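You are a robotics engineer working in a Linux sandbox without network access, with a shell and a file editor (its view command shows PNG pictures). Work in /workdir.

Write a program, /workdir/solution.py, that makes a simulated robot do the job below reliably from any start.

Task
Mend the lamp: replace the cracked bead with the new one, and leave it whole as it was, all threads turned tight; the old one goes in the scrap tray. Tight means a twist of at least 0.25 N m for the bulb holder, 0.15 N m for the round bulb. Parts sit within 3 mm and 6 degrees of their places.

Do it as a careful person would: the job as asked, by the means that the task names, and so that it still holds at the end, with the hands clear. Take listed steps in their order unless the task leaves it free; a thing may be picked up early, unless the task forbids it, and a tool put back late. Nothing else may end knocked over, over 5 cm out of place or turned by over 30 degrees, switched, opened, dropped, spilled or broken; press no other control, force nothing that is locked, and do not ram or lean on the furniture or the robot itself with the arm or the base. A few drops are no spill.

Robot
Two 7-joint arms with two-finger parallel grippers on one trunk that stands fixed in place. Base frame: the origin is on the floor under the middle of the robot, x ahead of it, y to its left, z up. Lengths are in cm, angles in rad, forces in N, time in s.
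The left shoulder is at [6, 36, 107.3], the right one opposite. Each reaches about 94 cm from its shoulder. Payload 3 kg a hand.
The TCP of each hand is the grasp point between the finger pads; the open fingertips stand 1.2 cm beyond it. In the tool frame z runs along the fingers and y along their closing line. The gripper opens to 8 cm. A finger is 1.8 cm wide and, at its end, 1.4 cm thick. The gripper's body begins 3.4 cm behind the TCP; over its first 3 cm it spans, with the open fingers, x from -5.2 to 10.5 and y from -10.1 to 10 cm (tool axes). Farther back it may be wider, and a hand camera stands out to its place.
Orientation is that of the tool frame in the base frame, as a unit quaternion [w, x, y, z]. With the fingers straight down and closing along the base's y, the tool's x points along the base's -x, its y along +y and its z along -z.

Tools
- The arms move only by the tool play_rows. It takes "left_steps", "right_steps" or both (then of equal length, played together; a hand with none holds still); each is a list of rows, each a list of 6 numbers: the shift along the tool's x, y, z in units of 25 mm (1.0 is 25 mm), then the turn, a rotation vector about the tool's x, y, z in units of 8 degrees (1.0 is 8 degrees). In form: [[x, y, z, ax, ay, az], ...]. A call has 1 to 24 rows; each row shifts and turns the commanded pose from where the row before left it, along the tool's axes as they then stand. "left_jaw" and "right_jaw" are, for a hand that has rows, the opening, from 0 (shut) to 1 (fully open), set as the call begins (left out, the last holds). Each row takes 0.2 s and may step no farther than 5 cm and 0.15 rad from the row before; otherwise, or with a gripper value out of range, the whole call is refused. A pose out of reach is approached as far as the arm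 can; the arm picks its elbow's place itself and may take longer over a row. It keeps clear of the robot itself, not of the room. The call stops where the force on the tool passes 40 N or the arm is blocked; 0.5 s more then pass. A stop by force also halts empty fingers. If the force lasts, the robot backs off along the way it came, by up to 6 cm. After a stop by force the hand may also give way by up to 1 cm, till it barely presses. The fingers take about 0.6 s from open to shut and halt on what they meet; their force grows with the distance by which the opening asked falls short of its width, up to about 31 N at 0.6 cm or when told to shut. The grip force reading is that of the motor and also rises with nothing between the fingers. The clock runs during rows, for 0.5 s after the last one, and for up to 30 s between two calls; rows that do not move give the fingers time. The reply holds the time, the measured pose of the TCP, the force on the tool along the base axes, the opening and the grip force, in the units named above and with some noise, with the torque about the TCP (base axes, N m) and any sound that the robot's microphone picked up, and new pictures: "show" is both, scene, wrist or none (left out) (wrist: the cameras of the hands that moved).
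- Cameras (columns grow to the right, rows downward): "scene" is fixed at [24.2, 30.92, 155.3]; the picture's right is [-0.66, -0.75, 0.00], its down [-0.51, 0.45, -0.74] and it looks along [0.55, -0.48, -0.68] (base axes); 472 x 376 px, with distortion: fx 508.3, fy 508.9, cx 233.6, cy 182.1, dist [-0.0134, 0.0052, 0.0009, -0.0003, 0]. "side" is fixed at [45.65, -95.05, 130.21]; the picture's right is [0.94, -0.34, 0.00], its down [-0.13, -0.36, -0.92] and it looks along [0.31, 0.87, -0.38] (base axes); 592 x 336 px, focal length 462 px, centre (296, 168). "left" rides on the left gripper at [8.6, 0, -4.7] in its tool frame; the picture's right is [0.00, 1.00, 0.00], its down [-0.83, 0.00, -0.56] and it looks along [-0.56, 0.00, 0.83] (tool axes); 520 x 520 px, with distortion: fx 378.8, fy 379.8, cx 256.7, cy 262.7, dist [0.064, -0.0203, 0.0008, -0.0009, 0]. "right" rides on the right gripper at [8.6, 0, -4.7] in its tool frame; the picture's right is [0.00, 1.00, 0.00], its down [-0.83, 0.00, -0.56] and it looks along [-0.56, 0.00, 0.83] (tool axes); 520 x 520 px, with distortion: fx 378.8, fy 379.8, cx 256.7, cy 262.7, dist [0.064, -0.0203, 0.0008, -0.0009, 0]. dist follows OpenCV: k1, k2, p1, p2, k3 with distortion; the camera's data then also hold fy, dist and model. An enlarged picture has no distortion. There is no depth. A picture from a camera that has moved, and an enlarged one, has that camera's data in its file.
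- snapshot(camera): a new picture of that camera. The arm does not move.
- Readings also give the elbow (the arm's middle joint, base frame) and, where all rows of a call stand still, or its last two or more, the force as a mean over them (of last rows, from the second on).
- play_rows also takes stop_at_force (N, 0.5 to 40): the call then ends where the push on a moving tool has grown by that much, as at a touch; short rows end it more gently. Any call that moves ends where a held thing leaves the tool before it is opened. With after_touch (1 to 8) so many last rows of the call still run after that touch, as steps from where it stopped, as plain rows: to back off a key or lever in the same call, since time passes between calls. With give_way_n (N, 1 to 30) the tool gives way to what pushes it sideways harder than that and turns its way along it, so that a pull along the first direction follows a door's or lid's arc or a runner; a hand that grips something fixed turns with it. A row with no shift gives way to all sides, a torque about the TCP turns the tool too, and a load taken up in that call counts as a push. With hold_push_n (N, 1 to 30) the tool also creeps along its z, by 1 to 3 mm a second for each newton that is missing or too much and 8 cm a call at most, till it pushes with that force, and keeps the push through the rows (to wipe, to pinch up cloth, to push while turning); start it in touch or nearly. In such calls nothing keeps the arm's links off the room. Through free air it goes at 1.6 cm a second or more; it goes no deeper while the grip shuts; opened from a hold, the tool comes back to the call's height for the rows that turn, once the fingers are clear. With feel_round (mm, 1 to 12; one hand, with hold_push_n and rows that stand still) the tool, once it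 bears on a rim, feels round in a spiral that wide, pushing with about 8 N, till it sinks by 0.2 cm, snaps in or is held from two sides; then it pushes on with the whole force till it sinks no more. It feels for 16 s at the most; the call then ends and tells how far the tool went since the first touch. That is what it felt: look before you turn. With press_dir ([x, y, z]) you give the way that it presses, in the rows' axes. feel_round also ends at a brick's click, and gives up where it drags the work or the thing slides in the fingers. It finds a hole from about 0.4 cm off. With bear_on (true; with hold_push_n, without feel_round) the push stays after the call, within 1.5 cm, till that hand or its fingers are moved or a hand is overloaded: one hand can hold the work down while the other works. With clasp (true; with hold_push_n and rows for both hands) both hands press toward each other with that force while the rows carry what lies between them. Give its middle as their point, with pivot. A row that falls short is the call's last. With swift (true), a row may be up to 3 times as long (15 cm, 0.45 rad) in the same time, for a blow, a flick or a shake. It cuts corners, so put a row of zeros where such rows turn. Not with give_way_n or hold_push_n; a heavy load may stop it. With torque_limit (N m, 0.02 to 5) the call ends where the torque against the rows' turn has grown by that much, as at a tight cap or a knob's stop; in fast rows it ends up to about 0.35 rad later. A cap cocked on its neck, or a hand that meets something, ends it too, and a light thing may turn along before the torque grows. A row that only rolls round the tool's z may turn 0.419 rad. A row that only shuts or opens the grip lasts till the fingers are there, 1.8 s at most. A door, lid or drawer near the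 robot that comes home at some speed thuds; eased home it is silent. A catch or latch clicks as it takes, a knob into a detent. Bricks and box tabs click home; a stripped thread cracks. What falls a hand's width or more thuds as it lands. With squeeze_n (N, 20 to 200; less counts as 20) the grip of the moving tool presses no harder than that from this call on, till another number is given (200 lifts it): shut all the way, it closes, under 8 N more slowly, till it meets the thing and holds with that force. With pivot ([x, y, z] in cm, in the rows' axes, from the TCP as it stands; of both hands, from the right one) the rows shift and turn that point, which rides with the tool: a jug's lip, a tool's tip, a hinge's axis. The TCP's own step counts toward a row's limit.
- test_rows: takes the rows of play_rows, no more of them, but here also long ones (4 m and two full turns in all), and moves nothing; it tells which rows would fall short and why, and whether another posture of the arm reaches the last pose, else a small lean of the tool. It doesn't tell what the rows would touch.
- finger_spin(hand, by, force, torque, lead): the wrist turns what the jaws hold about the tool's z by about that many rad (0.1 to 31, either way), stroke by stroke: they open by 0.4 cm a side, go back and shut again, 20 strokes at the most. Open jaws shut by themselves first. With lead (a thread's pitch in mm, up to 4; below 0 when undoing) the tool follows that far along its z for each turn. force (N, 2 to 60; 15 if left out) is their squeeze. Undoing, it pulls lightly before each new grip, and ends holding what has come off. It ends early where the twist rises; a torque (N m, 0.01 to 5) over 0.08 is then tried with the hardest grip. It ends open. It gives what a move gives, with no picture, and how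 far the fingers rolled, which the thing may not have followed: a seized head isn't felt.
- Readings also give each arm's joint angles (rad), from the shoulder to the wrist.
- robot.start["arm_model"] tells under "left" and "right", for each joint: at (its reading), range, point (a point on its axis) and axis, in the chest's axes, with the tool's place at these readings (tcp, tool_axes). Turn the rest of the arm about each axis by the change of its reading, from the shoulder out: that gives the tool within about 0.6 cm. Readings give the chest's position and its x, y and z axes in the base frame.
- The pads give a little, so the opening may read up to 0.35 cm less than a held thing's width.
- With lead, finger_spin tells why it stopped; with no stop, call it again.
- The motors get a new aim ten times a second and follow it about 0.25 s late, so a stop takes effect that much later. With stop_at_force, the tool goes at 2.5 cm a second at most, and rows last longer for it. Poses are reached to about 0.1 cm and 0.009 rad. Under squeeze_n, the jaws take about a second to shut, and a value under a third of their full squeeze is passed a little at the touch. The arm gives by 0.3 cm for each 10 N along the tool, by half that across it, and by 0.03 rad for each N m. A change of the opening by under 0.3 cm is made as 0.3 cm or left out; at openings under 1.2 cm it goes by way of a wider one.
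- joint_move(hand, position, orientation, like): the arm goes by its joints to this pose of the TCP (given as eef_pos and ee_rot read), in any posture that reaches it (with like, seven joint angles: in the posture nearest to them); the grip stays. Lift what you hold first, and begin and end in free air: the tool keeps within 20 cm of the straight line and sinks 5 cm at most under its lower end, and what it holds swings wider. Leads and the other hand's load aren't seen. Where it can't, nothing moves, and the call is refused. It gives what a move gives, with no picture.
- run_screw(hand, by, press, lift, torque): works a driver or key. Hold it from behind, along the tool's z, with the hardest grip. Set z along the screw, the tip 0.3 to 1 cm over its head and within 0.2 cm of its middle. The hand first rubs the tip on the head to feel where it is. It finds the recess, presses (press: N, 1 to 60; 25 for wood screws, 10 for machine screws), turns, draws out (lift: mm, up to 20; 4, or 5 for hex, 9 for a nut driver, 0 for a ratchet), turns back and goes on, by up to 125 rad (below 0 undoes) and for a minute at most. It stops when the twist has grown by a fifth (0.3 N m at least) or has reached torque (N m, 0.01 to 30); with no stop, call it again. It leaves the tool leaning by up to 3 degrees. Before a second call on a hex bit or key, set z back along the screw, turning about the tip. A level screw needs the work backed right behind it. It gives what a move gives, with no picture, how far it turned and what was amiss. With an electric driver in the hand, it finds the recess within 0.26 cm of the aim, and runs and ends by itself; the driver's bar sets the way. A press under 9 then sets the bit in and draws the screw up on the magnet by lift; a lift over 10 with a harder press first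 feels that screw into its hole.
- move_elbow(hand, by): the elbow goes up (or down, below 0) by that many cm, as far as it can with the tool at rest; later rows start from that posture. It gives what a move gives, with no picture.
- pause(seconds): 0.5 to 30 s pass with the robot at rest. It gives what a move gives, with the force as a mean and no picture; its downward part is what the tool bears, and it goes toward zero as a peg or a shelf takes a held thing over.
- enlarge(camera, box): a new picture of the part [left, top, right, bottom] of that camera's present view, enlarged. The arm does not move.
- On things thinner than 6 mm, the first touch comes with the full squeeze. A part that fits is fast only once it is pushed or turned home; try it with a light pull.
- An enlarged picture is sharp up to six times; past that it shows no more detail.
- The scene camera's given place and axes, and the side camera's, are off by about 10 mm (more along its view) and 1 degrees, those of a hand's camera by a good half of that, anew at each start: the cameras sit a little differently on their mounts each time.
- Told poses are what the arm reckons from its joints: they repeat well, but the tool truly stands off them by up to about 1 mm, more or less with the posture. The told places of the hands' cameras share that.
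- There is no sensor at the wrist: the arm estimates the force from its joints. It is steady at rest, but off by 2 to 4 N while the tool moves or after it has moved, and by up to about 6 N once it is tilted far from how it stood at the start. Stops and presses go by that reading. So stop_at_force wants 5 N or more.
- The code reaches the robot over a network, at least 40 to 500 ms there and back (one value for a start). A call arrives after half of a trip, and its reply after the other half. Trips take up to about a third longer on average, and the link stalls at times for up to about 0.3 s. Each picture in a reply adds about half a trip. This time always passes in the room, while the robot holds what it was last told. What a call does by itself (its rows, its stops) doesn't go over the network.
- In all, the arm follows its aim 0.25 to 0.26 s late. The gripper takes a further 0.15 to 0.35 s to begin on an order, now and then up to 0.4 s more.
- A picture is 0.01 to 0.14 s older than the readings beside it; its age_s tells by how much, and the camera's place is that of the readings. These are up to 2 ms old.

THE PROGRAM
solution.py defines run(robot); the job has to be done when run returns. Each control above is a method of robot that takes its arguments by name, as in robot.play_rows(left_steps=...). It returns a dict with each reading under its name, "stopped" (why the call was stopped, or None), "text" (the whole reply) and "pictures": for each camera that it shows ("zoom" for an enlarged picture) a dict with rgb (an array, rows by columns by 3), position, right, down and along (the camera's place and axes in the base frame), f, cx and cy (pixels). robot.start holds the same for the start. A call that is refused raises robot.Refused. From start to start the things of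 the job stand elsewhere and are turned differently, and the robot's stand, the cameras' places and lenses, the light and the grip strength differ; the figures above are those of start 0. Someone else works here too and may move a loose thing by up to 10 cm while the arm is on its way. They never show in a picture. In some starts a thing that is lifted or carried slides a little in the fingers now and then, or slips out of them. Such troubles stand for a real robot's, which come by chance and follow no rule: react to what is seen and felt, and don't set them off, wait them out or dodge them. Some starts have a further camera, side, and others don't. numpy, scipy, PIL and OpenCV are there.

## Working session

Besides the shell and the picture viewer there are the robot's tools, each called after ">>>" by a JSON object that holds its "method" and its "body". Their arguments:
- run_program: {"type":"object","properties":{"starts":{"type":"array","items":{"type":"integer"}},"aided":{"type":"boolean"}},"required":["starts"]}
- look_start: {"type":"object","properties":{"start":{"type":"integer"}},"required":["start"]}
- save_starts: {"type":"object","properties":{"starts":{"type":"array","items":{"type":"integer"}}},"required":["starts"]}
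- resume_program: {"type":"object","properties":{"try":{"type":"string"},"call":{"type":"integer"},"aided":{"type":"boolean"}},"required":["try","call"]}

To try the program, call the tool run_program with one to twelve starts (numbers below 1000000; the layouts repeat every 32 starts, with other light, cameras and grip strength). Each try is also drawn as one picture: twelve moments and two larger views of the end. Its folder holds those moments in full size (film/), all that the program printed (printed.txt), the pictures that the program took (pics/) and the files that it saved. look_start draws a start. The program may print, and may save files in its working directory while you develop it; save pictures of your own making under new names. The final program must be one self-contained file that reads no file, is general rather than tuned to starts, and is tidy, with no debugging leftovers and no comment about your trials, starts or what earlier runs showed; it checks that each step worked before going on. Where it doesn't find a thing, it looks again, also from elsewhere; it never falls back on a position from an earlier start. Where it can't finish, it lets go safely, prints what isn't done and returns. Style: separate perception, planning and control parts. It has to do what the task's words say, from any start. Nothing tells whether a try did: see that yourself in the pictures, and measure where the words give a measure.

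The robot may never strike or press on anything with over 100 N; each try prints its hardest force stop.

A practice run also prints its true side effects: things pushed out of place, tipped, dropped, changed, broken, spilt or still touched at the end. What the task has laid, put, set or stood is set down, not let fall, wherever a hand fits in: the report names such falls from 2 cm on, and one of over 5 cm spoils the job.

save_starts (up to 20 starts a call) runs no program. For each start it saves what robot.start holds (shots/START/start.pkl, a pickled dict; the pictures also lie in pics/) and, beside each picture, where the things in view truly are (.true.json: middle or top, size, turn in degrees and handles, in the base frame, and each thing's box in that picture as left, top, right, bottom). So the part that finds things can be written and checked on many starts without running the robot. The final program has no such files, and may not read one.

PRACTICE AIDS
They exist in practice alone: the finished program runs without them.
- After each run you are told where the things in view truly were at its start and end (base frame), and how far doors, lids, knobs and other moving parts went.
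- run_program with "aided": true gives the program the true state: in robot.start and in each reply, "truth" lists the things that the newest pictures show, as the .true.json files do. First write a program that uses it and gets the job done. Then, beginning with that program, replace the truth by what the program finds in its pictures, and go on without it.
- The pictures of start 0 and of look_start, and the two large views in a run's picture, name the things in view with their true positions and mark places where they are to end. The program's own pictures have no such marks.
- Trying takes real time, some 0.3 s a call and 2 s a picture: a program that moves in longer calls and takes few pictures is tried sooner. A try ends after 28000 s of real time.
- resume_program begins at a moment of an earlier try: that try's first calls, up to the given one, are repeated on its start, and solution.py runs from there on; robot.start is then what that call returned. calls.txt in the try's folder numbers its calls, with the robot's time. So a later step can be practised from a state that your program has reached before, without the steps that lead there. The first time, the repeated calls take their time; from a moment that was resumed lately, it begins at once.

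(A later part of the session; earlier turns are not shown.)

```bash
cd /workdir && cat src/10_perception.py
```

```text
# ======================================================================================
# Perception
# ======================================================================================

# Least and greatest hue, and least saturation, with the table's grey taken as neutral.
HUES = {'green': (105, 160, 0.25), 'teal': (165, 200, 0.28), 'orange': (6, 24, 0.55),
        'red': (-18, 9, 0.45), 'brass': (24, 58, 0.42)}
MOUNT_SPREAD = np.array([0.5, 0.5, 0.7, 0.008, 0.008, 0.008])


@dataclass(frozen=True, eq=False)
class Piece:
    """A convex piece of one colour, as a cloud of points."""
    colour: str
    points: np.ndarray

    def placed(self, pose):
        return Piece(self.colour, self.points @ frame_of(pose).T + pose[:3])

    def raised(self, height):
        return Piece(self.colour, self.points + UP * height)


def turned_piece(colour, profile):
    """The body of revolution with this profile of radii and heights."""
    angles = np.linspace(0, 2 * np.pi, 48, endpoint=False)
    return Piece(colour, np.array([(r * np.cos(a), r * np.sin(a), z) for r, z in profile for a in angles]))


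def round_piece(colour, radius, half_height, middle, latitude):
    angles = np.linspace(-latitude, latitude, 19)
    return turned_piece(colour, zip(radius * np.cos(angles), middle + half_height * np.sin(angles)))


def tray_piece(corner=1.2):
    wall = turned_piece('red', [(corner - 0.3, 0), (corner, TRAY.height - 0.1)]).points
    return Piece('red', wall + np.sign(wall + 1e-9) * [*(TRAY_SIZE / 2 - corner), 0])


def finger_pieces(pose, opening):
    one = np.array([(x * wide, opening / 2 + y, z) for x in (-1, 1)
                    for wide, thick, z in ((1.0, 1.6, 1.35), (1.4, 4.0, -3.4)) for y in (-0.05, thick)])
    return [Piece('black', (one * [1, side, 1]) @ FINGERS_DOWN).placed(pose) for side in (-1, 1)]


BEAD_PIECE = turned_piece('teal', [(r, 1.7 + side * z) for r, z in ((2.3, 0), (2.22, 0.55), (1.82, 1.22), (1.12, 1.7))
                                   for side in (-1, 1)])
BEAD_HOLE = turned_piece('dark', [(0.6, 3.4)])
RING_PIECE = turned_piece('brass', [(1.39, 0), (1.39, RING.height)])

# The first piece of each shape is the one by whose colour it is looked for.
SHAPES = {
    NEW_BEAD: [BEAD_PIECE, BEAD_HOLE],
    OLD_BEAD: [BEAD_PIECE, BEAD_HOLE],
    RING: [RING_PIECE],
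    COLLAR: [turned_piece('black', [(1.19, 0), (1.19, COLLAR.height)])],
    TOP: [turned_piece('green', [(1.5, 1.7), (3.2, 2.6), (4.58, SHADE_HEIGHT)]),
          round_piece('pale', 2.23, 2.22, TOP.grip, 1.5),
          turned_piece('brass', [(1.3, 0), (1.3, 1.2)]),
          turned_piece('brass', [(1.2, 3.4)])],
    BASE: [Piece('orange', BEAD_PIECE.points).raised(FOOT_HEIGHT),
           turned_piece('pale', [(5.99, 0), (5.99, 1.9), (5.75, FOOT_HEIGHT - 0.05)])],
    TRAY: [tray_piece()],
}


def solid(part, pose):
    """All the part's points at a pose."""
    return np.vstack([piece.placed(pose).points for piece in SHAPES[part]])


def ramp(values, zero, one):
    return np.clip((values - zero) / (one - zero), 0, 1)


def sample(image, pixels):
    """The image's values at an array of pixel positions; zero outside it."""
    shape = pixels.shape[:-1]
    rows = pixels.reshape(-1, shape[-1], 2).astype(np.float32)
    return cv2.remap(image, rows, None, cv2.INTER_LINEAR).reshape(*shape, *image.shape[2:])


class Camera:
    """What is learnt of a hand's camera: how it sits on its mount, and how it shows the table's grey."""

    def __init__(self):
        self.mount = np.zeros(6)
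        self.grey = None
        self.calibrated = False


class View:
    """A hand camera's picture, freed of distortion and colour cast."""

    def __init__(self, camera, picture, tool, opening):
        self.camera, self.tool = camera, tool
        self.foreground = finger_pieces(tool, opening)
        self.focal, self.centre = picture['f'], np.array([picture['cx'], picture['cy']])
        self.position = np.array(picture['position'], float)
        self.axes = Rotation.from_matrix(np.array([picture[k] for k in ('right', 'down', 'along')]).T).as_matrix()
        rgb, self.covered = self.undistorted(picture)
        if camera.grey is None:
            _, saturation, value = cv2.split(cv2.cvtColor(rgb, cv2.COLOR_RGB2HSV))
            camera.grey = np.median(rgb[(saturation < 0.25) & (value > 0.15) & (self.clear() > 0)], axis=0)
        self.rgb = rgb / camera.grey
        self.hsv = cv2.cvtColor(cv2.GaussianBlur(self.rgb, (0, 0), 0.8), cv2.COLOR_RGB2HSV)
        self.masks = {}

    def undistorted(self, picture):
        """The picture as a pinhole camera would take it, and a mask of the pixels that it covers."""
        rgb = np.asarray(picture['rgb'], np.float32) / 255
        size = rgb.shape[1::-1]
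        lens, pinhole = (np.array([[self.focal, 0, self.centre[0]], [0, fy, self.centre[1]], [0, 0, 1]])
                         for fy in (picture.get('fy', self.focal), self.focal))
        distortion = np.array(picture.get('dist', np.zeros(5)), float)
        source, _ = cv2.initUndistortRectifyMap(lens, distortion, None, pinhole, size, cv2.CV_32FC2)
        covered = ((source > 2) & (source < np.array(size) - 3)).all(-1)
        return cv2.remap(rgb, source, None, cv2.INTER_LINEAR, borderMode=cv2.BORDER_REPLICATE), covered.astype(np.uint8)

    def local(self, points, mount=None):
        """The points in the camera's own axes."""
        mount = self.camera.mount if mount is None else mount
        return ((points - self.position) @ self.axes - mount[:3]) @ Rotation.from_rotvec(mount[3:]).as_matrix()

    def project(self, points):
        local = self.local(points)
        return self.centre + self.focal * local[..., :2] / np.maximum(local[..., 2:], 1.0)

    def outline(self, piece):
        """Evenly spaced points round the piece's outline, their pixels and the outward normals."""
        pixels = self.project(piece.points)
        hull = cv2.convexHull(pixels.astype(np.float32), returnPoints=False)[:, 0]
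        loop = np.r_[hull, hull[0]]
        way = np.r_[0, np.cumsum(np.linalg.norm(np.diff(pixels[loop], axis=0), axis=1))]
        stops = np.linspace(0, way[-1], int(np.clip(way[-1] / 5, 24, 140)), endpoint=False)
        points = np.stack([np.interp(stops, way, column) for column in piece.points[loop].T], 1)
        pixels = self.project(points)
        tangents = np.roll(pixels, -1, 0) - np.roll(pixels, 1, 0)
        return points, pixels, unit(tangents[:, ::-1] * [1, -1])

    def clear(self, pieces=()):
        """A mask of the pixels outside the fingers, what they hold, and these pieces."""
        mask = self.covered.copy()
        for piece in [*self.foreground, *pieces]:
            pixels = np.clip(self.project(piece.points), -5000, 5000).round().astype(np.int32)
            cv2.fillConvexPoly(mask, cv2.convexHull(pixels), 0)
        return mask

    def hidden(self, points, piece):
        """Which of the points lie behind the piece."""
        _, rim, normals = self.outline(piece)
        inside = (self.project(points) @ normals.T - (rim * normals).sum(1)).max(1) < 3
        farther = np.linalg.norm(points - self.position, axis=1) > np.linalg.norm(piece.points.mean(0) - self.position)
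        return inside & farther & (points[:, 2] < piece.points[:, 2].max() - 0.15)

    def mask(self, colour):
        """How much each pixel has this colour, from 0 to 1."""
        if colour not in self.masks:
            hue, saturation, value = cv2.split(self.hsv)
            if colour == 'pale':
                mask = ramp(value, 1.0, 1.25) * ramp(saturation, 0.35, 0.25)
            elif colour == 'dark':
                mask = ramp(value, 0.6, 0.4)
            elif colour == 'black':
                mask = ramp(value, 0.55, 0.4) * ramp(saturation, 0.6, 0.45)
            else:
                low, high, least = HUES[colour]
                off = np.abs((hue - (low + high) / 2 + 180) % 360 - 180) - (high - low) / 2
                mask = ramp(off, 3, -1) * ramp(saturation, least - 0.1, least + 0.05) * ramp(value, 0.08, 0.16)
            self.masks[colour] = mask.astype(np.float32)
        return self.masks[colour]

    def edges(self, colour, pixels, normals, reach, gloss):
        """How far along each normal the colour ends in a sharp edge, and whether one was found.

        Over the last few pixels, as many as gloss tells, a sheen may hide the colour.
        """
        steps = np.arange(-reach - gloss - 3, reach + 6)
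        lines = pixels[:, None] + steps[:, None] * normals[:, None]
        aside = normals[:, None, ::-1] * [1, -1]
        rgb = np.mean([sample(self.rgb, lines + k * aside) for k in (-1.5, 0, 1.5)], axis=0)
        contrast = np.linalg.norm(np.gradient(rgb, axis=1), axis=2)
        mask = sample(self.mask(colour), lines)
        tried = np.flatnonzero(np.abs(steps) <= reach)
        before, here, after = (contrast[:, tried + k] for k in (-1, 0, 1))
        sharpness = (here >= np.maximum(before, after)) * (here - (contrast[:, tried - 3] + contrast[:, tried + 3]) / 2)
        inside = np.max([mask[:, tried - k] * (1 - 0.5 * k / (gloss + 3)) for k in range(2, gloss + 4)], axis=0)
        outside = (mask[:, tried + 2] + mask[:, tried + 4]) / 2
        score = np.sqrt(ramp(sharpness, 0.01, 0.2)) * inside * (1 - 0.85 * outside)
        best = np.arange(len(pixels)), np.argmax(score * np.exp(-0.5 * (steps[tried] / reach) ** 2), axis=1)
        fraction = (before - after)[best] / np.minimum(2 * (before + after - 2 * here)[best], -1e-6)
        return steps[tried][best[1]] + np.clip(fraction, -0.5, 0.5), score[best] > 0.14

    @cached_property
    def bare_table(self):
        """A mask of the wide, smooth, grey regions."""
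        _, saturation, value = cv2.split(self.hsv)
        smooth = np.log(cv2.GaussianBlur(self.rgb, (0, 0), 1.2) + 0.05)
        slope = np.sqrt(sum((g ** 2).sum(2) for g in np.gradient(smooth, axis=(0, 1))))
        plain = (saturation < 0.22) & (value > 0.35) & (value < 1.5) & (slope < 0.045) & (self.clear() > 0)
        regions, count = ndimage.label(ndimage.binary_opening(plain, iterations=2))
        index = np.arange(1, count + 1)
        wide = ndimage.sum_labels(plain, regions, index) > 0.04 * plain.size
        grey = np.abs(ndimage.mean(value, regions, index) - 0.95) < 0.3
        return ndimage.binary_dilation(np.isin(regions, index[wide & grey]), iterations=2).astype(np.uint8)


@dataclass
class Match:
    """The edges found for a shape in one view."""
    points: np.ndarray      # on the shape, in its own frame
    planes: np.ndarray      # normals of the planes through the camera that should touch it there
    shown: float            # the share of the outline that nothing hides
    support: float          # the share of that which lies on an edge


def match(view, shape, pose, others, reach):
    """Look for the shape's outline near where the pose puts it."""
    own, clear = [piece.placed(pose) for piece in shape], view.clear()
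    points, planes = [np.zeros((0, 3))], [np.zeros((0, 3))]
    whole = shown = supported = 0
    for piece in own:
        rim, pixels, normals = view.outline(piece)
        seen = (sample(clear, pixels + 3 * normals) > 0) & (sample(clear, pixels - 3 * normals) > 0)
        for other in own + others:
            if other is not piece and seen.any():
                seen &= ~view.hidden(rim, other)
        whole, shown = whole + len(seen), shown + seen.sum()
        if seen.any():
            rim, pixels, normals = rim[seen], pixels[seen], normals[seen]
            offsets, found = view.edges(piece.colour, pixels, normals, reach, len(seen) // 12)
            across = ((pixels - view.centre) * normals).sum(1) + offsets
            points.append((rim[found] - pose[:3]) @ frame_of(pose))
            planes.append(unit(np.c_[normals, -across / view.focal])[found])
            supported += np.sum(found & (np.abs(offsets) < 1.3 + len(seen) / 70))
    return Match(np.vstack(points), np.vstack(planes), shown / whole, supported / max(shown, 1))


def fit(views, shape, pose, spread, others, mount_spread=np.zeros(6), reaches=(24, 10, 5, 3)):
    """Move the shape, and the camera on its mount, till the outline lies on edges in all views.

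    The spreads tell how far each number may be expected to be off. Returns the pose and the matches.
    """
    camera = views[0].camera
    spread = np.r_[spread, mount_spread]
    free = spread > 0
    prior, state = np.r_[pose, camera.mount * ~free[6:]], np.r_[pose, camera.mount]

    def unpack(scaled):
        full = prior.copy()
        full[free] += scaled * spread[free]
        return full

    def residuals(scaled, matches, tolerance):
        full = unpack(scaled)
        frame = frame_of(full[:6])
        off = np.concatenate([view.focal * (unit(view.local(m.points @ frame.T + full[:3], full[6:])) * m.planes).sum(1)
                              for view, m in zip(views, matches)])
        return np.r_[0.5 * np.sign(off) * np.sqrt(np.log1p((off / tolerance) ** 2)), scaled]

    for reach in reaches:
        matches = [match(view, shape, state[:6], others, reach) for view in views]
        start = (state - prior)[free] / spread[free]
        state = unpack(least_squares(residuals, start, args=(matches, reach / 5), method='lm', xtol=1e-3).x)
        camera.mount = state[6:]
    return state[:6], [match(view, shape, state[:6], others, 4) for view in views]


def blobs(view, piece, height, around, span, clear):
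    """Points at this height near another, where the piece's colour forms a blob of its size; the best first."""
    radius = np.linalg.norm(piece.points[:, :2], axis=1).max()
    x, y = np.meshgrid(*(c + np.arange(-span - radius, span + radius, radius / 5) for c in around[:2]))
    plane = np.dstack([x, y, np.full_like(x, height)])
    laid = sample(view.mask(piece.colour) * clear, view.project(plane))
    response = cv2.GaussianBlur(laid, (0, 0), 3) - cv2.GaussianBlur(laid, (0, 0), 6)
    peaks = (response == ndimage.maximum_filter(response, 7)) & (response > 0.1)
    return plane[peaks][np.argsort(-response[peaks])]


class TableMap:
    """The table's level and edges, and a height map of whatever stands on it besides the known things."""

    LOW, HIGH = np.array([30, -75, 0]), np.array([118, 60, 30])

    def __init__(self, level, views, known):
        self.level = level
        cells = np.moveaxis(np.mgrid[tuple(map(slice, self.LOW, self.HIGH))], 0, -1) + UP * level
        # Space that is seen against bare table is empty.
        empty, other = np.zeros(cells.shape[:3], bool), np.zeros(cells.shape[:2], bool)
        for view in views:
            pixels = view.project(cells)
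            unknown = ndimage.binary_erosion(view.clear(known), iterations=8) & (view.bare_table == 0)
            empty |= sample(view.bare_table, pixels) > 0
            other |= sample(unknown.astype(np.uint8), pixels[:, :, 0]) > 0
        regions, _ = ndimage.label(ndimage.binary_opening(empty[..., 0], iterations=2))
        if not regions.any():
            raise Trouble('the table was not seen')
        ground = cells[:, :, 0]
        top = ground[regions == 1 + np.argmax(np.bincount(regions.ravel())[1:])]
        self.front, self.left = np.percentile(top[:, 0], 0.5) - 0.5, np.percentile(top[:, 1], 99.5) + 0.5
        taken = other & ~empty[..., 0] & (ground[..., 0] > self.front + 2) & (ground[..., 1] < self.left - 2)
        for piece in known:
            if piece.points[:, 2].min() < level + 1:
                middle = piece.points.mean(0)
                taken &= apart(ground, middle) > apart(piece.points, middle).max() + 1.0
        taken = ndimage.binary_opening(taken, np.ones((2, 2)))
        filled = taken[..., None] & np.logical_and.accumulate(~empty, axis=2)
        self.field = ndimage.distance_transform_edt(~filled) - 0.5 if filled.any() else np.full(filled.shape, 99.0)

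    def distance(self, points):
        """From points to the nearest thing on the map."""
        index = points - self.LOW - UP * self.level
        inside = np.clip(index, 0, self.HIGH - self.LOW - 1)
        within = ndimage.map_coordinates(self.field, np.moveaxis(inside, -1, 0), order=1)
        return np.hypot(np.maximum(within, 0), np.linalg.norm(index - inside, axis=-1))


@dataclass
class Sighting:
    pose: np.ndarray
    shown: float
    support: float


class Eyes:
    """Finds the things in views, and keeps the scene up to date."""

    # Besides upright, a dropped part may come to rest at these tilts.
    TILTS = {TOP: np.radians([52, 126]), RING: [np.pi / 2], COLLAR: [np.pi / 2]}
    # The least share of the outline that must be in sight, and of that on edges, for a find to count.
    ENOUGH = {RING: (0.75, 0.7), COLLAR: (0.75, 0.7), NEW_BEAD: (0.5, 0.55), OLD_BEAD: (0.5, 0.45),
              TOP: (0.3, 0.6), BASE: (0.25, 0.6), TRAY: (0.45, 0.5)}

    def __init__(self, scene):
        self.scene = scene

    def shape(self, part):
        if part is not BASE:
            return SHAPES[part]
        shape = SHAPES[BASE] + [RING_PIECE.raised(BASE_SEAT - RING.height)]
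        covered = BASE_SEAT + sum(p.height for p in self.scene.stack)
        if covered < BASE.height:
            shape.append(turned_piece('brass', [(0.5, covered), (0.5, BASE.height - 0.15), (0.38, BASE.height)]))
        return shape

    def pieces(self, without=()):
        return [piece.placed(pose) for part, pose in self.scene.things().items() if part not in without
                for piece in self.shape(part) if piece is not BEAD_HOLE]

    def whole_lamp(self):
        """The base and all that is on it, as one shape."""
        shape, height = self.shape(BASE), BASE_SEAT
        for part in self.scene.stack:
            shape = shape + [piece.raised(height) for piece in SHAPES[part] if piece is not BEAD_HOLE]
            height += part.height
        return shape

    # ---- at the start

    def find_lamp(self, views):
        """Find the whole lamp while the table's level is not known yet. True if it was found."""
        shape = self.whole_lamp()
        bead, shade = (next(p for p in shape if p.colour == colour) for colour in ('orange', 'green'))
        guesses = []
        for view in views:
            for level in view.position[2] - np.arange(30, 70, 2.0):
                beads, shades = (blobs(view, p, level + p.points[:, 2].mean(), view.position, 50, view.clear())[:4]
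                                 for p in (bead, shade))
                guesses += [(apart(a, b), upright([*a[:2], level])) for a in beads for b in shades]
        for _, guess in sorted(guesses, key=lambda g: g[0])[:6]:
            views[0].camera.mount = np.zeros(6)
            pose, matches = fit(views, shape, guess, [2, 2, 2, 0, 0, 0], [], MOUNT_SPREAD)
            if any(m.shown > 0.3 and m.support > 0.55 for m in matches):
                self.scene.places[BASE] = pose
                return True
        return False

    def calibrate(self, views, spread):
        """Fit the camera's mount to views of the lamp, whose place is known to this spread."""
        scene = self.scene
        scene.places[BASE], matches = fit(views, self.whole_lamp(), scene.places[BASE], [spread] * 3 + [0] * 3,
                                          self.pieces((BASE, TRAY, *scene.stack)), MOUNT_SPREAD, (40, 24, 10, 5, 3))
        views[0].camera.calibrated = np.median([m.support for m in matches]) > 0.6

    def map_table(self, views):
        self.scene.table = TableMap(self.scene.places[BASE][2], views, self.pieces())

    # ---- single things

    def refine(self, view, part, pose, spread, reaches=(24, 10, 5, 3)):
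        """Fit a part to one view; it tilts about the point by which it is gripped."""
        shape = [piece.raised(-part.grip) for piece in self.shape(part)]
        centred = np.r_[point_on(pose, part.grip), pose[3:]]
        centred, (found,) = fit([view], shape, centred, spread, self.pieces((part, TRAY)), reaches=reaches)
        return Sighting(np.r_[point_on(centred, -part.grip), centred[3:]], found.shown, found.support)

    def counts(self, part, sighting):
        shown, support = self.ENOUGH[part]
        return sighting.shown > shown and sighting.support > support

    def looks_right(self, view, part, pose):
        """Is the silhouette filled with the part's colour? Only the cracked bead has pale chips."""
        if part is BASE:
            return True
        key, *rest = (piece.placed(pose) for piece in SHAPES[part])
        inside = ndimage.binary_erosion(view.clear([key]) < view.clear(rest), iterations=2)
        if not inside.any() or view.mask(key.colour)[inside].mean() < (0.3 if part is TRAY else 0.5):
            return False
        chips = ndimage.binary_opening(inside & (view.mask('pale') > 0.5) & (view.hsv[..., 0] < 80))
        return key.colour != 'teal' or (chips.sum() > 0.025 * inside.sum()) == (part is OLD_BEAD)

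    def on_table(self, view, part, point):
        """Is there bare table round the point, or the lamp's foot or the tray under it?"""
        table = self.scene.table
        angles = np.linspace(0, 2 * np.pi, 32, endpoint=False)
        around = view.project(point + (1.3 * part.radius + 0.6) * np.c_[np.cos(angles), np.sin(angles), 0 * angles])
        bare = sample(view.bare_table, around).sum() / max(sample(view.clear(), around).sum(), 8)
        within = point[0] > table.front and point[1] < table.left
        return within and (bare > 0.2 or part is BASE or self.level_under(part, point) > table.level)

    def level_under(self, part, point):
        return self.scene.table.level if part in (BASE, TRAY) else self.scene.level_at(point)

    def resting(self, part, point, tilt, way):
        """The pose in which the part rests at this tilt, with its first piece over the point."""
        pose = np.array([0, 0, 0, -tilt * np.sin(way), tilt * np.cos(way), way])
        aside = point - SHAPES[part][0].placed(pose).points.mean(0)
        return shifted(pose, [*aside[:2], self.level_under(part, point) - solid(part, pose)[:, 2].min()])

    def find(self, view, part, around, span):
        """The pose of a thing that rests within the span of a point, or None."""
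        key, level = SHAPES[part][0], self.scene.table.level
        clear = view.clear([p for p in self.pieces((part,)) if p.colour == key.colour])
        points = [p for rise in (0, FOOT_HEIGHT)
                  for p in blobs(view, key, level + rise + key.points[:, 2].mean(), around, span, clear)
                  if abs(self.level_under(part, p) - level - rise) < 1 and self.on_table(view, part, p)][:6]
        spins = np.arange(6) * np.pi / 6 if part is TRAY else [0]
        spread = [1.5, 1.5, 0.04, 0, 0, 0.3 * (part is TRAY)]
        found = [self.refine(view, part, self.resting(part, p, 0, spin), spread) for p in points for spin in spins]
        if not any(self.counts(part, s) and s.support > 0.85 for s in found):
            found += [self.refine(view, part, self.resting(part, p, tilt, way), [1.5, 1.5, 0.1, 0.2, 0.2, 0])
                      for p in points[:3] for tilt in self.TILTS.get(part, ()) for way in np.arange(8) * np.pi / 4]
        found = [s for s in found if self.counts(part, s) and self.looks_right(view, part, s.pose)]
        best = max(found, key=lambda s: s.support - 0.005 * apart(s.pose, around) - 0.05 * tilt_of(s.pose), default=None)
        return best and best.pose

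    def on_rod(self, view, part):
        """The part's pose if it is on top of the stack, or None."""
        if part is TOP:
            found = self.refine(view, part, self.scene.seat(part), [0.2, 0.2, 0.5, 0, 0, 0])
        else:
            found = self.refine(view, part, self.scene.seat(part), [0.12, 0.12, 0.08, 0, 0, 0], (6, 4, 3))
        seen = found.shown > 0.2 and found.support > 0.35 and self.looks_right(view, part, found.pose)
        return found.pose if seen else None

    def follow_base(self, view):
        """Take the base's place anew if the view shows it. True if it does."""
        found = self.refine(view, BASE, self.scene.places[BASE], [0.5, 0.5, 0.08, 0, 0, 0])
        pose = found.pose if self.counts(BASE, found) else self.find(view, BASE, found.pose, 15)
        if pose is not None:
            self.scene.places[BASE] = pose
        return pose is not None

    def spot(self, view, part, around):
        """Look for a thing on the rod, then near a point, then all over the table. True if it was seen."""
        scene = self.scene
        if part is BASE:
            return self.follow_base(view)
        was_on_rod = part in scene.stack
        if was_on_rod:
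            self.follow_base(view)
        scene.forget(part)
        if part is not TRAY and TOP not in scene.stack and self.on_rod(view, part) is not None:
            scene.stack.append(part)
            return was_on_rod or self.follow_base(view)
        for span in (3, 40):
            pose = self.find(view, part, around, span)
            if pose is not None:
                scene.places[part] = pose
                return True
        return False

    def in_hand(self, view, part, expected):
        """The pose of a held part, which may have slid or swung in the fingers."""
        spread = [0.06, 0.06, 0.5, 0.04, 0.04, 0] if part is TOP else [0.15, 0.15, 0.5, 0, 0, 0]
        found = self.refine(view, part, expected, spread)
        return found.pose if found.support > 0.35 else expected
```

```bash
cd /workdir && cat src/20_planning.py && cat src/30_control.py
```

```text
# ======================================================================================
# Planning
# ======================================================================================

APPROACH = 5.0              # the hand looks and lines up this far short of a grip
STRETCHED = 0.467           # the elbow's angle when the arm is straight
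AMPLE = 2.5                 # clearance beyond which more is no better
FAIR = 1.5                  # clearance under which the other arm is thought of
LEAST = 0.4                 # clearance under which a move is not made
PALM = 3.25                 # nothing between the fingers may come farther behind the TCP
RIGHTING = np.radians(66)   # how far a fallen part is turned up at one go
CAMERA, CAMERA_AXIS = np.array([8.6, 0, -4.7]), np.array([-0.56, 0, 0.83])

# Balls (x, y, z, radius in the tool frame) that fill the hand, its camera and the last link.
HAND = np.array([(0, y, -5.6, 2.2) for y in range(-8, 9, 2)]
                + [(0, y, -9.4, 3.2) for y in (-7, -3.5, 0, 3.5, 7)]
                + [(-3.4, 0, -6.5, 1.8), (9, 0, -5.5, 2.1), (6, 0, -8, 1.4)]
                + [(0, 0, z, 4.6) for z in (-13, -16.5, -20.7, -24.5)])


def finger_balls(opening):
    y = opening / 2
    one = [(x, y + out, 1.2, 0) for x in (-0.9, 0.9) for out in (0, 1.4)]
    one += [(0, y + 1.0, -0.6, 1.1), (0, y + 1.3, -2.3, 1.3)]
    return np.vstack([one, np.array(one) * [1, -1, 1, 1]])


class Kinematics:
    """Foretells an arm's posture along many paths at once."""

    def __init__(self, readings, side):
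        model = readings['arm_model'][side]
        chest = np.array(readings['chest axes']).T
        self.rest = np.array(model['at'])
        self.limits = np.array(model['range'])
        self.points = np.array(model['point']) @ chest.T + readings['chest position']
        self.axes = unit(np.array(model['axis']) @ chest.T)
        self.tcp = chest @ model['tcp'] + readings['chest position']
        self.tool = chest @ np.array(model['tool_axes']).T
        self.shoulder = self.points[0]
        self.outward = np.sign(self.shoulder[1])
        self.to_elbow = np.sign(self.axes[4] @ (self.points[3] - self.points[4]))
        self.to_inside = -self.outward * np.sign(self.axes[5, 1])

    def forward(self, joints):
        """TCP, tool axes, and each joint's point and axis, for rows of joint angles."""
        turn = np.tile(np.eye(3), (len(joints), 1, 1))
        offset = np.zeros((len(joints), 3))
        points, axes = [], []
        for point, axis, angle in zip(self.points, self.axes, (joints - self.rest).T):
            points.append(turn @ point + offset)
            axes.append(turn @ axis)
            turn = turn @ Rotation.from_rotvec(np.outer(angle, axis)).as_matrix()
            offset = points[-1] - turn @ point
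        return turn @ self.tcp + offset, turn @ self.tool, np.stack(points, 1), np.stack(axes, 1)

    def follow(self, joints, poses):
        """The joint angles that reach the poses with the least motion, and the cm that remain."""
        wanted = axes_of(poses)
        for _ in range(3):
            tcp, tool, points, axes = self.forward(joints)
            error = np.c_[(poses[:, :3] - tcp) / 100, np.cross(tool, wanted, axis=1).sum(2) / 2]
            columns = np.concatenate([np.cross(axes, tcp[:, None] - points) / 100, axes], 2)
            gram = columns.transpose(0, 2, 1) @ columns + 2e-5 * np.eye(6)
            step = (columns @ np.linalg.solve(gram, error[..., None]))[..., 0]
            joints = joints + np.clip(step, -0.3, 0.3)
        return joints, 100 * np.linalg.norm(error[:, :3], axis=1)

    def balls(self, joints, fingers):
        """Centres and radii of balls that fill the fingers, the hand and the forearm."""
        tcp, tool, points, axes = self.forward(joints)
        local = np.vstack([fingers, HAND, (0, 6 * self.outward, -12.8, 3.2)])
        centres = tcp[:, None] + local[:, :3] @ tool.transpose(0, 2, 1)
        wrist, back, inward = points[:, 5], self.to_elbow * axes[:, 4], self.to_inside * axes[:, 5]
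        arm = [((wrist + tcp - 20.7 * tool[..., 2]) / 2, 5.5), (wrist, 5.5), (wrist + 5 * inward, 5.5)]
        arm += [(wrist + k * back + 8.5 * inward, 4.6) for k in (0, 6, 12, 18)]
        arm += [(wrist + k * back, 6.0) for k in (22, 28, 34, 40)]
        return (np.concatenate([centres, np.stack([c for c, _ in arm], 1)], 1),
                np.r_[local[:, 3], [r for _, r in arm]])


@dataclass
class Plan:
    pose: np.ndarray
    margin: float           # the least clearance or spare reach on the way there


def attitudes(arm, point, pitches=(0,), rolls=(0,)):
    """Tool poses at a point for every spin that the wrist allows, and these pitches and rolls in degrees.

    A pitch turns the hand about its closing line, the camera going up; a roll tips that line.
    """
    spins = arm.heading(point) + arm.model.outward * np.arange(-3.4, 1.9, 0.2)
    angles = np.stack(np.meshgrid(spins, np.radians(pitches), np.radians(rolls)), -1).reshape(-1, 3)
    return pose_of(np.tile(point[:3], (len(angles), 1)), Rotation.from_euler('ZYX', angles).as_matrix(), angles[:, 0])


class Planner:
    """Chooses poses and places so that the arms reach them and touch nothing on the way."""

    def __init__(self, scene):
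        self.scene = scene

    # ---- ways and clearances

    def travel_height(self, held=None):
        return self.scene.lamp_top() + max(6.0, held.grip + 2.8 if held else 0.0)

    def gate(self, arm):
        """Where the hand comes to the table and leaves it: before the edge, well clear of the left corner."""
        table = self.scene.table
        point = [table.front - 6, min(arm.model.shoulder[1], table.left - 16), self.travel_height() + 6]
        return upright(point, arm.heading(point))

    def route(self, arm, goal):
        """Up, across, and down to just short of the goal (or goals)."""
        near, height = backed_off(goal, APPROACH), self.travel_height(arm.held)
        first = self.gate(arm) if arm.resting else at_height(arm.aim, max(arm.aim[2], height))
        return [first, at_height(near, np.maximum(height, near[..., 2])), near]

    def columns(self, without):
        """The known things as upright cylinders: x, y, radius, top."""
        found = []
        for part, pose in self.scene.things().items():
            if part is BASE:
                x, y, z = pose[:3]
                found += [(x, y, BASE.radius, z + FOOT_HEIGHT), (x, y, 2.3, z + BASE_SEAT - 1)]
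                found += [] if BASE in without else [(x, y, 0.6, z + BASE.height)]
            elif part is not TRAY and part not in without:
                for piece in SHAPES[part]:
                    points = piece.placed(pose).points
                    found.append((*points.mean(0)[:2], apart(points, points.mean(0)).max(), points[:, 2].max()))
        return found

    def distance(self, points, without=()):
        """From points to the nearest thing on or beside the table."""
        table, tray = self.scene.table, self.scene.places.get(TRAY)
        x, y, z = np.moveaxis(points, -1, 0)
        # A drying rack stands against the table's left edge and leans out over its front part.
        gaps = [(table.front + 26 - (z - table.level) / 3 - x, table.left + 1.5 - y)]
        gaps += [(np.hypot(x - cx, y - cy) - radius, z - top) for cx, cy, radius, top in self.columns(without)]
        if tray is not None:
            to_wall = (np.abs((points - tray[:3]) @ frame_of(tray))[..., :2] - TRAY_SIZE / 2 + 0.15).max(-1)
            gaps.append((np.abs(to_wall) - 0.15, z - tray[2] - TRAY.height))
        return np.min([table.distance(points)] + [np.hypot(np.maximum(a, 0), np.maximum(b, 0)) for a, b in gaps], axis=0)

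    def margins(self, arm, goals, opening, without=()):
        """For each goal, the least clearance or spare reach on the way there."""
        model, fingers = arm.model, finger_balls(opening)
        corners = [np.broadcast_to(p, goals.shape) for p in [arm.aim, *self.route(arm, goals), goals]]
        joints = np.tile(arm.joints, (len(goals), 1))
        margin = np.full(len(goals), AMPLE)
        for leg, steps in enumerate((6, 12, 4, 3)):
            for share in np.arange(1, steps + 1) / steps:
                joints, short = model.follow(joints, corners[leg] + share * (corners[leg + 1] - corners[leg]))
                if leg == 0:
                    continue
                centres, radii = model.balls(joints, fingers)
                clearance = self.distance(centres, without) - radii
                above = centres[..., 2] - radii - self.scene.table.level
                to_limit = np.minimum(joints - model.limits[:, 0], model.limits[:, 1] - joints).min(1)
                margin = np.min([margin,
                                 clearance[:, :len(fingers)].min(1) * 4,
                                 clearance[:, len(fingers):].min(1),
                                 above[:, len(fingers):].min(1) + 0.7,
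                                 (joints[:, 3] - STRETCHED - 0.15) * 9,
                                 (to_limit - 0.08) * 12,
                                 (0.3 - short) * 12], axis=0)
        return margin

    def best(self, arm, goals, opening, without=(), cost=0.0, limit=AMPLE):
        """The best of the goals; plain poses are preferred. The limit caps each goal's margin."""
        margin = np.minimum(self.margins(arm, goals, opening, without), limit)
        effort = 0.06 * np.abs(goals[:, 5] - arm.aim[5]) + 0.08 * np.abs(goals[:, 5] - arm.heading(goals))
        choice = np.argmax(margin - effort - 0.3 * tilt_of(goals) - cost - 10 * (margin < LEAST))
        return Plan(goals[choice], margin[choice])

    # ---- looking

    def vantage(self, arm, point, taken=(), distances=(30, 38)):
        """A pose from which the camera has the point in its middle, from another side than those taken."""
        poses = attitudes(arm, point, (-20, 0, 20))
        poses = np.vstack([shifted(poses, -axes_of(poses) @ (CAMERA + d * CAMERA_AXIS)) for d in distances])
        poses = poses[poses[:, 2] > self.travel_height(arm.held) - 2]
        alike = sum(np.maximum(1.6 - np.abs(poses[:, 5] - pose[5]), 0) for pose in taken)
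        return self.best(arm, poses, 8, cost=alike + 0.03 * np.linalg.norm(poses[:, :3] - point[:3], axis=1))

    # ---- taking

    def rise_for_rod(self, poses):
        """How much higher the hand must be for its palm to clear the rod's tip."""
        along = axes_of(poses)[..., 2]
        behind = ((poses[..., :3] - self.scene.rod_tip()) * along).sum(-1) + 0.45 * np.sin(tilt_of(poses))
        return np.maximum(behind - PALM, 0) / -along[..., 2]

    def round_part(self, part, place, poses, on_rod):
        """The poses, moved to where the fingers reach well round the part, and how far short of that they stay."""
        poses = np.array(poses)
        poses[..., :3] = point_on(place, part.grip) - axes_of(poses)[..., 2] * (-0.3 if part is TOP else 0.5)
        tips = poses[..., 2, None] + axes_of(poses)[..., 2, :] @ finger_balls(part.width)[[0, 1, 2, 3, 6, 7, 8, 9], :3].T
        rise = np.maximum(solid(part, place)[:, 2].min() + 0.13 - tips.min(-1), 0)
        if on_rod:
            rise = np.maximum(rise, self.rise_for_rod(poses))
        return shifted(poses, rise[..., None] * UP), rise

    def grips(self, arm, part, place, poses, on_rod):
        """Grips with these attitudes, their costs, and the things that the hand may come close to."""
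        poses, rise = self.round_part(part, place, poses, on_rod)
        return poses, 1.2 * rise, (part, BASE, *self.scene.stack) if on_rod else (part,)

    def grip(self, arm, part, for_rod=False):
        """The best grip on a part; for the rod, one in which it can be put on there."""
        scene = self.scene
        place, on_rod, opening = scene.place(part), part in scene.stack, part.width + 1.6
        if tilt_of(place) > 0.3:
            return self.righting_grip(arm, part)
        pitches = (0,) if on_rod and part is not OLD_BEAD else (-15, 0, 15, 30, 44)
        rolls = (-12, 0, 12) if part in (NEW_BEAD, OLD_BEAD) and not (on_rod or for_rod) else (0,)
        poses, cost, near = self.grips(arm, part, place, attitudes(arm, place, pitches, rolls), on_rod)
        cost = cost + 2 * np.abs(axes_of(poses)[:, 2, 1]) + (part not in (NEW_BEAD, OLD_BEAD)) * tilt_of(poses)
        limit = AMPLE
        if for_rod:
            there, short, close = self.grips(arm, part, scene.seat(), attitudes(arm, scene.seat(), pitches), True)
            limit = self.margins(arm, there, opening, close).reshape(len(pitches), -1).max(1).repeat(len(poses) // len(pitches))
            cost = cost + 0.7 * short
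        return self.best(arm, poses, opening, near, cost, limit)

    def righting_grip(self, arm, part):
        """A grip on a fallen part in which the hand can turn it toward upright, about the closing line."""
        place = self.scene.place(part)
        way = np.arctan2(-place[3], place[4])
        swing = min(tilt_of(place), RIGHTING)
        angles = np.array([(way + side * np.pi, pitch, 0) for side in range(-3, 4) for pitch in np.radians(np.arange(-30, 64, 6))])
        poses = pose_of(np.zeros((len(angles), 3)), Rotation.from_euler('ZYX', angles).as_matrix(), angles[:, 0])
        afterwards = angles[:, 1] - swing * np.cos(angles[:, 0] - way)
        askew = np.arccos(np.clip(frame_of(poses)[:, :, 2] @ frame_of(place)[:, 2], -1, 1))
        usable = (np.abs(poses[:, 5] - arm.heading(place)) < 3.5) & (askew < (1.2 if part is TOP else 2.2))
        usable &= (afterwards > (-0.7 if part is TOP else -0.45)) & (afterwards < 0.9)
        if not usable.any():
            return Plan(place, -np.inf)
        poses, cost, near = self.grips(arm, part, place, poses[usable], False)
        return self.best(arm, poses, part.width + 1.6, near, cost + np.abs(afterwards[usable]))

    # ---- putting

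    def placing(self, arm, point, without=()):
        """The best pose that has the held part upright on a point, or as nearly so as it can be turned."""
        tilt = max(arm.fallen - RIGHTING, 0)
        spins = attitudes(arm, point)[:, 5]
        turns = Rotation.from_rotvec(np.outer(spins - arm.load()[5], UP))
        lean = turns.apply([*unit(arm.load()[3:5]) * tilt, 0])[:, :2]
        places = np.c_[np.tile(point[:3], (len(spins), 1)), lean, spins]
        places[:, 2] += point[2] - solid(arm.held, places[0])[:, 2].min()
        return self.best(arm, arm.tool_for(places), arm.held.width + 1.4, without)

    def mounting(self, arm):
        return self.placing(arm, self.scene.seat(), (BASE, *self.scene.stack))

    def setting_aside(self, arm, users, avoid=()):
        """The best pose that has the held part on a free spot which the given arms reach."""
        plans = []
        for spot in [s for s in self.free_spots(arm.held, users) if all(apart(s, a) > 6 for a in avoid)][:60:5]:
            plans.append(self.placing(arm, spot))
            if plans[-1].margin > 0.8 * AMPLE:
                break
        return max(plans, key=lambda p: p.margin, default=Plan(arm.aim, -np.inf))

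    def discarding(self, arm):
        """The best pose that has the cracked bead on the tray's floor."""
        tray = self.scene.places[TRAY]
        held = arm.held is OLD_BEAD
        middle = axes_of(arm.pose).T @ (point_on(arm.load(), OLD_BEAD.grip) - arm.pose[:3]) if held else 0.5 * UP
        toward = unit((arm.model.shoulder - tray[:3]) * [1, 1, 0])
        poses = attitudes(arm, tray[:3] + UP * (TRAY_FLOOR + 2.0), (-15, 0, 15, 30, 44, 54), (-12, 0, 12))
        poses = shifted(poses, -axes_of(poses) @ middle)
        poses, off_middle = np.vstack([poses, shifted(poses, 1.2 * toward)]), np.repeat([0, 0.5], len(poses))
        up = axes_of(arm.pose).T @ frame_of(arm.load())[:, 2] if held else -UP
        tipped = np.arccos(np.clip(axes_of(poses)[:, 2] @ up, -1, 1))
        return self.best(arm, poses, OLD_BEAD.width + 0.6, (OLD_BEAD,), off_middle + 0.8 * tipped)

    def free_spots(self, part, arms):
        """Free places on the table that these arms reach easily, the handiest first."""
        table, lamp = self.scene.table, self.scene.places[BASE]
        x, y = (g.ravel() for g in np.meshgrid(np.arange(table.front + 6, table.front + 34, 1.5),
                                               np.arange(lamp[1] - 36, table.left - 6, 1.5)))
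        spots = np.c_[x, y, np.full(len(x), table.level)]
        room = self.distance(spots + UP, (part,)) - part.radius
        headroom = self.distance(spots + UP * (part.grip + 5), (part,))
        reach = np.max([apart(spots, arm.model.shoulder) for arm in arms], axis=0)
        cost = (0.12 * apart(spots, lamp) + 0.5 * np.maximum(5 - room, 0)
                + 0.5 * np.maximum(11 - headroom, 0) + 0.3 * np.maximum(table.front + 11 - x, 0)
                + 0.3 * np.maximum(y - table.left + 13, 0) + 0.3 * np.maximum(reach - 70, 0))
        if len(arms) == 1:
            cost += 0.25 * np.maximum(y - lamp[1] + 13, 0)
        usable = (room > 2.8) & (reach < 78)
        return spots[usable][np.argsort(cost[usable])]


# ======================================================================================
# Control
# ======================================================================================

MAX_ROWS = 24


class Arm:
    """One arm: its readings, the pose it was last told, what it holds, and its basic moves."""

    def __init__(self, robot, side):
        self.robot, self.side = robot, side
        self.model, self.camera = Kinematics(robot.start, side), Camera()
        self.read(robot.start)
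        self.aim = self.pose.copy()
        self.resting = False
        self.held = None
        self.grasp = None       # the held part's axes and place in the tool frame
        self.fallen = 0.0       # its tilt when it was taken

    def heading(self, point):
        way = np.asarray(point)[..., :2] - self.model.shoulder[:2]
        return np.arctan2(way[..., 1], way[..., 0])

    def read(self, reply):
        def reading(name):
            return np.array(reply[f'{self.side}_{name}'], float)

        self.reply = reply
        self.joints, self.width = reading('joint angles'), float(reading('width'))
        self.force = reading('mean force' if f'{self.side}_mean force' in reply else 'wrist_force')
        self.twist = reading('moment')[2]
        position, axes = reading('eef_pos'), Rotation.from_quat(np.roll(reading('ee_rot'), -1)).as_matrix()
        self.pose = pose_of(position, axes @ FINGERS_DOWN, self.heading(position) + self.model.outward * self.joints[6])

    # ---- the held part

    def hold(self, part, place):
        """Note that the part is in the fingers and has this pose now."""
        axes = axes_of(self.pose)
        self.held = part
        self.grasp = axes.T @ frame_of(np.r_[place[:5], self.pose[5]]), axes.T @ (place[:3] - self.pose[:3])

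    def load(self):
        """The held part's pose."""
        axes = axes_of(self.pose)
        return pose_of(self.pose[:3] + axes @ self.grasp[1], axes @ self.grasp[0], self.pose[5])

    def tool_for(self, place):
        """The tool's pose (or poses) that has the held part at this one."""
        axes = frame_of(place) @ self.grasp[0].T
        return pose_of(place[..., :3] - axes @ self.grasp[1], axes @ FINGERS_DOWN, place[..., 5])

    # ---- moves

    def play(self, poses, opening=None, **options):
        """Go through the poses, one to a row. Returns why the call was stopped, if it was."""
        rows, last = [], self.aim
        for pose in poses:
            axes = axes_of(last)
            turn = Rotation.from_matrix(axes.T @ axes_of(pose)).as_rotvec()
            rows.append(np.round(np.r_[axes.T @ (pose - last)[:3] / 2.5, turn / np.radians(8)], 6).tolist())
            last = pose
        if opening is not None:
            options[f'{self.side}_jaw'] = float(np.clip(opening / 8, 0, 1))
        try:
            self.read(self.robot.play_rows(**{f'{self.side}_steps': rows}, **options))
        except self.robot.Refused as refusal:
            raise Trouble(f'a move of the {self.side} arm was refused: {refusal}') from None
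        stopped = self.reply['stopped']
        self.aim = np.array(self.pose if stopped or 'hold_push_n' in options else last)
        if self.held and self.width < self.held.width - 0.9:
            part, self.held = self.held, None
            raise Trouble(f'the {part.name} slipped out of the fingers')
        return stopped

    def move(self, *corners, opening=None):
        """Through free air, easing in and out at each corner."""
        calls, last = [[]], self.aim
        for corner in corners:
            change = corner - last
            rows = max(np.linalg.norm(change[:3]) / 2.8, (np.hypot(*change[3:5]) + abs(change[5])) / 0.09)
            pieces = int(rows // (MAX_ROWS - 1)) + 1
            share = np.arange(1, int(rows / pieces) + 2) / (int(rows / pieces) + 1)
            for piece in range(pieces):
                if len(calls[-1]) + len(share) > MAX_ROWS:
                    calls.append([])
                calls[-1] += list(last + np.outer(piece + share ** 2 * (3 - 2 * share), change) / pieces)
            last = corner
        self.resting = False
        for poses in calls:
            stopped = self.play(poses, opening)
            if stopped:
                raise Trouble(f'the {self.side} arm was stopped on its way: {stopped}')
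        if np.linalg.norm((self.pose - self.aim)[:3]) > 0.4:
            self.aim = self.pose.copy()

    def settle(self, goal, within=0.1):
        """Move to the goal and take out what error is left."""
        self.move(goal)
        for _ in range(2):
            error = (goal - self.pose)[:3]
            if np.linalg.norm(error) > within:
                self.play([shifted(self.aim, error)] * 2)

    def feel_toward(self, goal, step, force=6.0):
        """Go straight to the goal in short steps. True if something was met before it."""
        change = goal - self.aim
        count = int(max(np.linalg.norm(change[:3]) / step, np.linalg.norm(change[3:]) / 0.05)) + 1
        poses = list(np.linspace(self.aim, goal, count + 1)[1:])
        for first in range(0, count, MAX_ROWS):
            if self.play(poses[first:first + MAX_ROWS], stop_at_force=force):
                return True
        return False

    def lower(self, goal, beyond=0.9):
        """Lower the held part till it bears, at about the goal. Returns how far above that it ended."""
        if self.pose[2] > goal[2] + 1.3:
            self.feel_toward(shifted(goal, UP), 0.4, 8)
        for _ in range(3):
            if not self.feel_toward(shifted(goal, -beyond * UP), 0.1, 5) or self.pose[2] < goal[2] + 0.3:
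                break
        return self.pose[2] - goal[2]

    def nudge(self, by):
        self.play([shifted(self.aim, by)] * 3)

    def set_opening(self, opening):
        self.play([self.aim], opening)

    def roll(self, angle, rise=0.0, **options):
        """Spin about the fingers' axis, anticlockwise seen from above."""
        goal = self.aim + [0, 0, rise, 0, 0, angle]
        return self.play(np.linspace(self.aim, goal, int(abs(angle) / 0.38) + 2)[1:], **options)

    def press(self, force, unloaded):
        """Bear down with this force, and with none sideways."""
        for _ in range(8):
            load = self.force - unloaded
            if abs(load[2] - force) < 0.05 * force + 1.9:
                return
            self.nudge([load[0] / 120, load[1] / 120, np.clip((load[2] - force) / 22, -0.4, 0.4)])

    def take_view(self):
        self.play([self.aim], show='wrist')
        return View(self.camera, self.reply['pictures'][self.side], self.pose, self.width)
```

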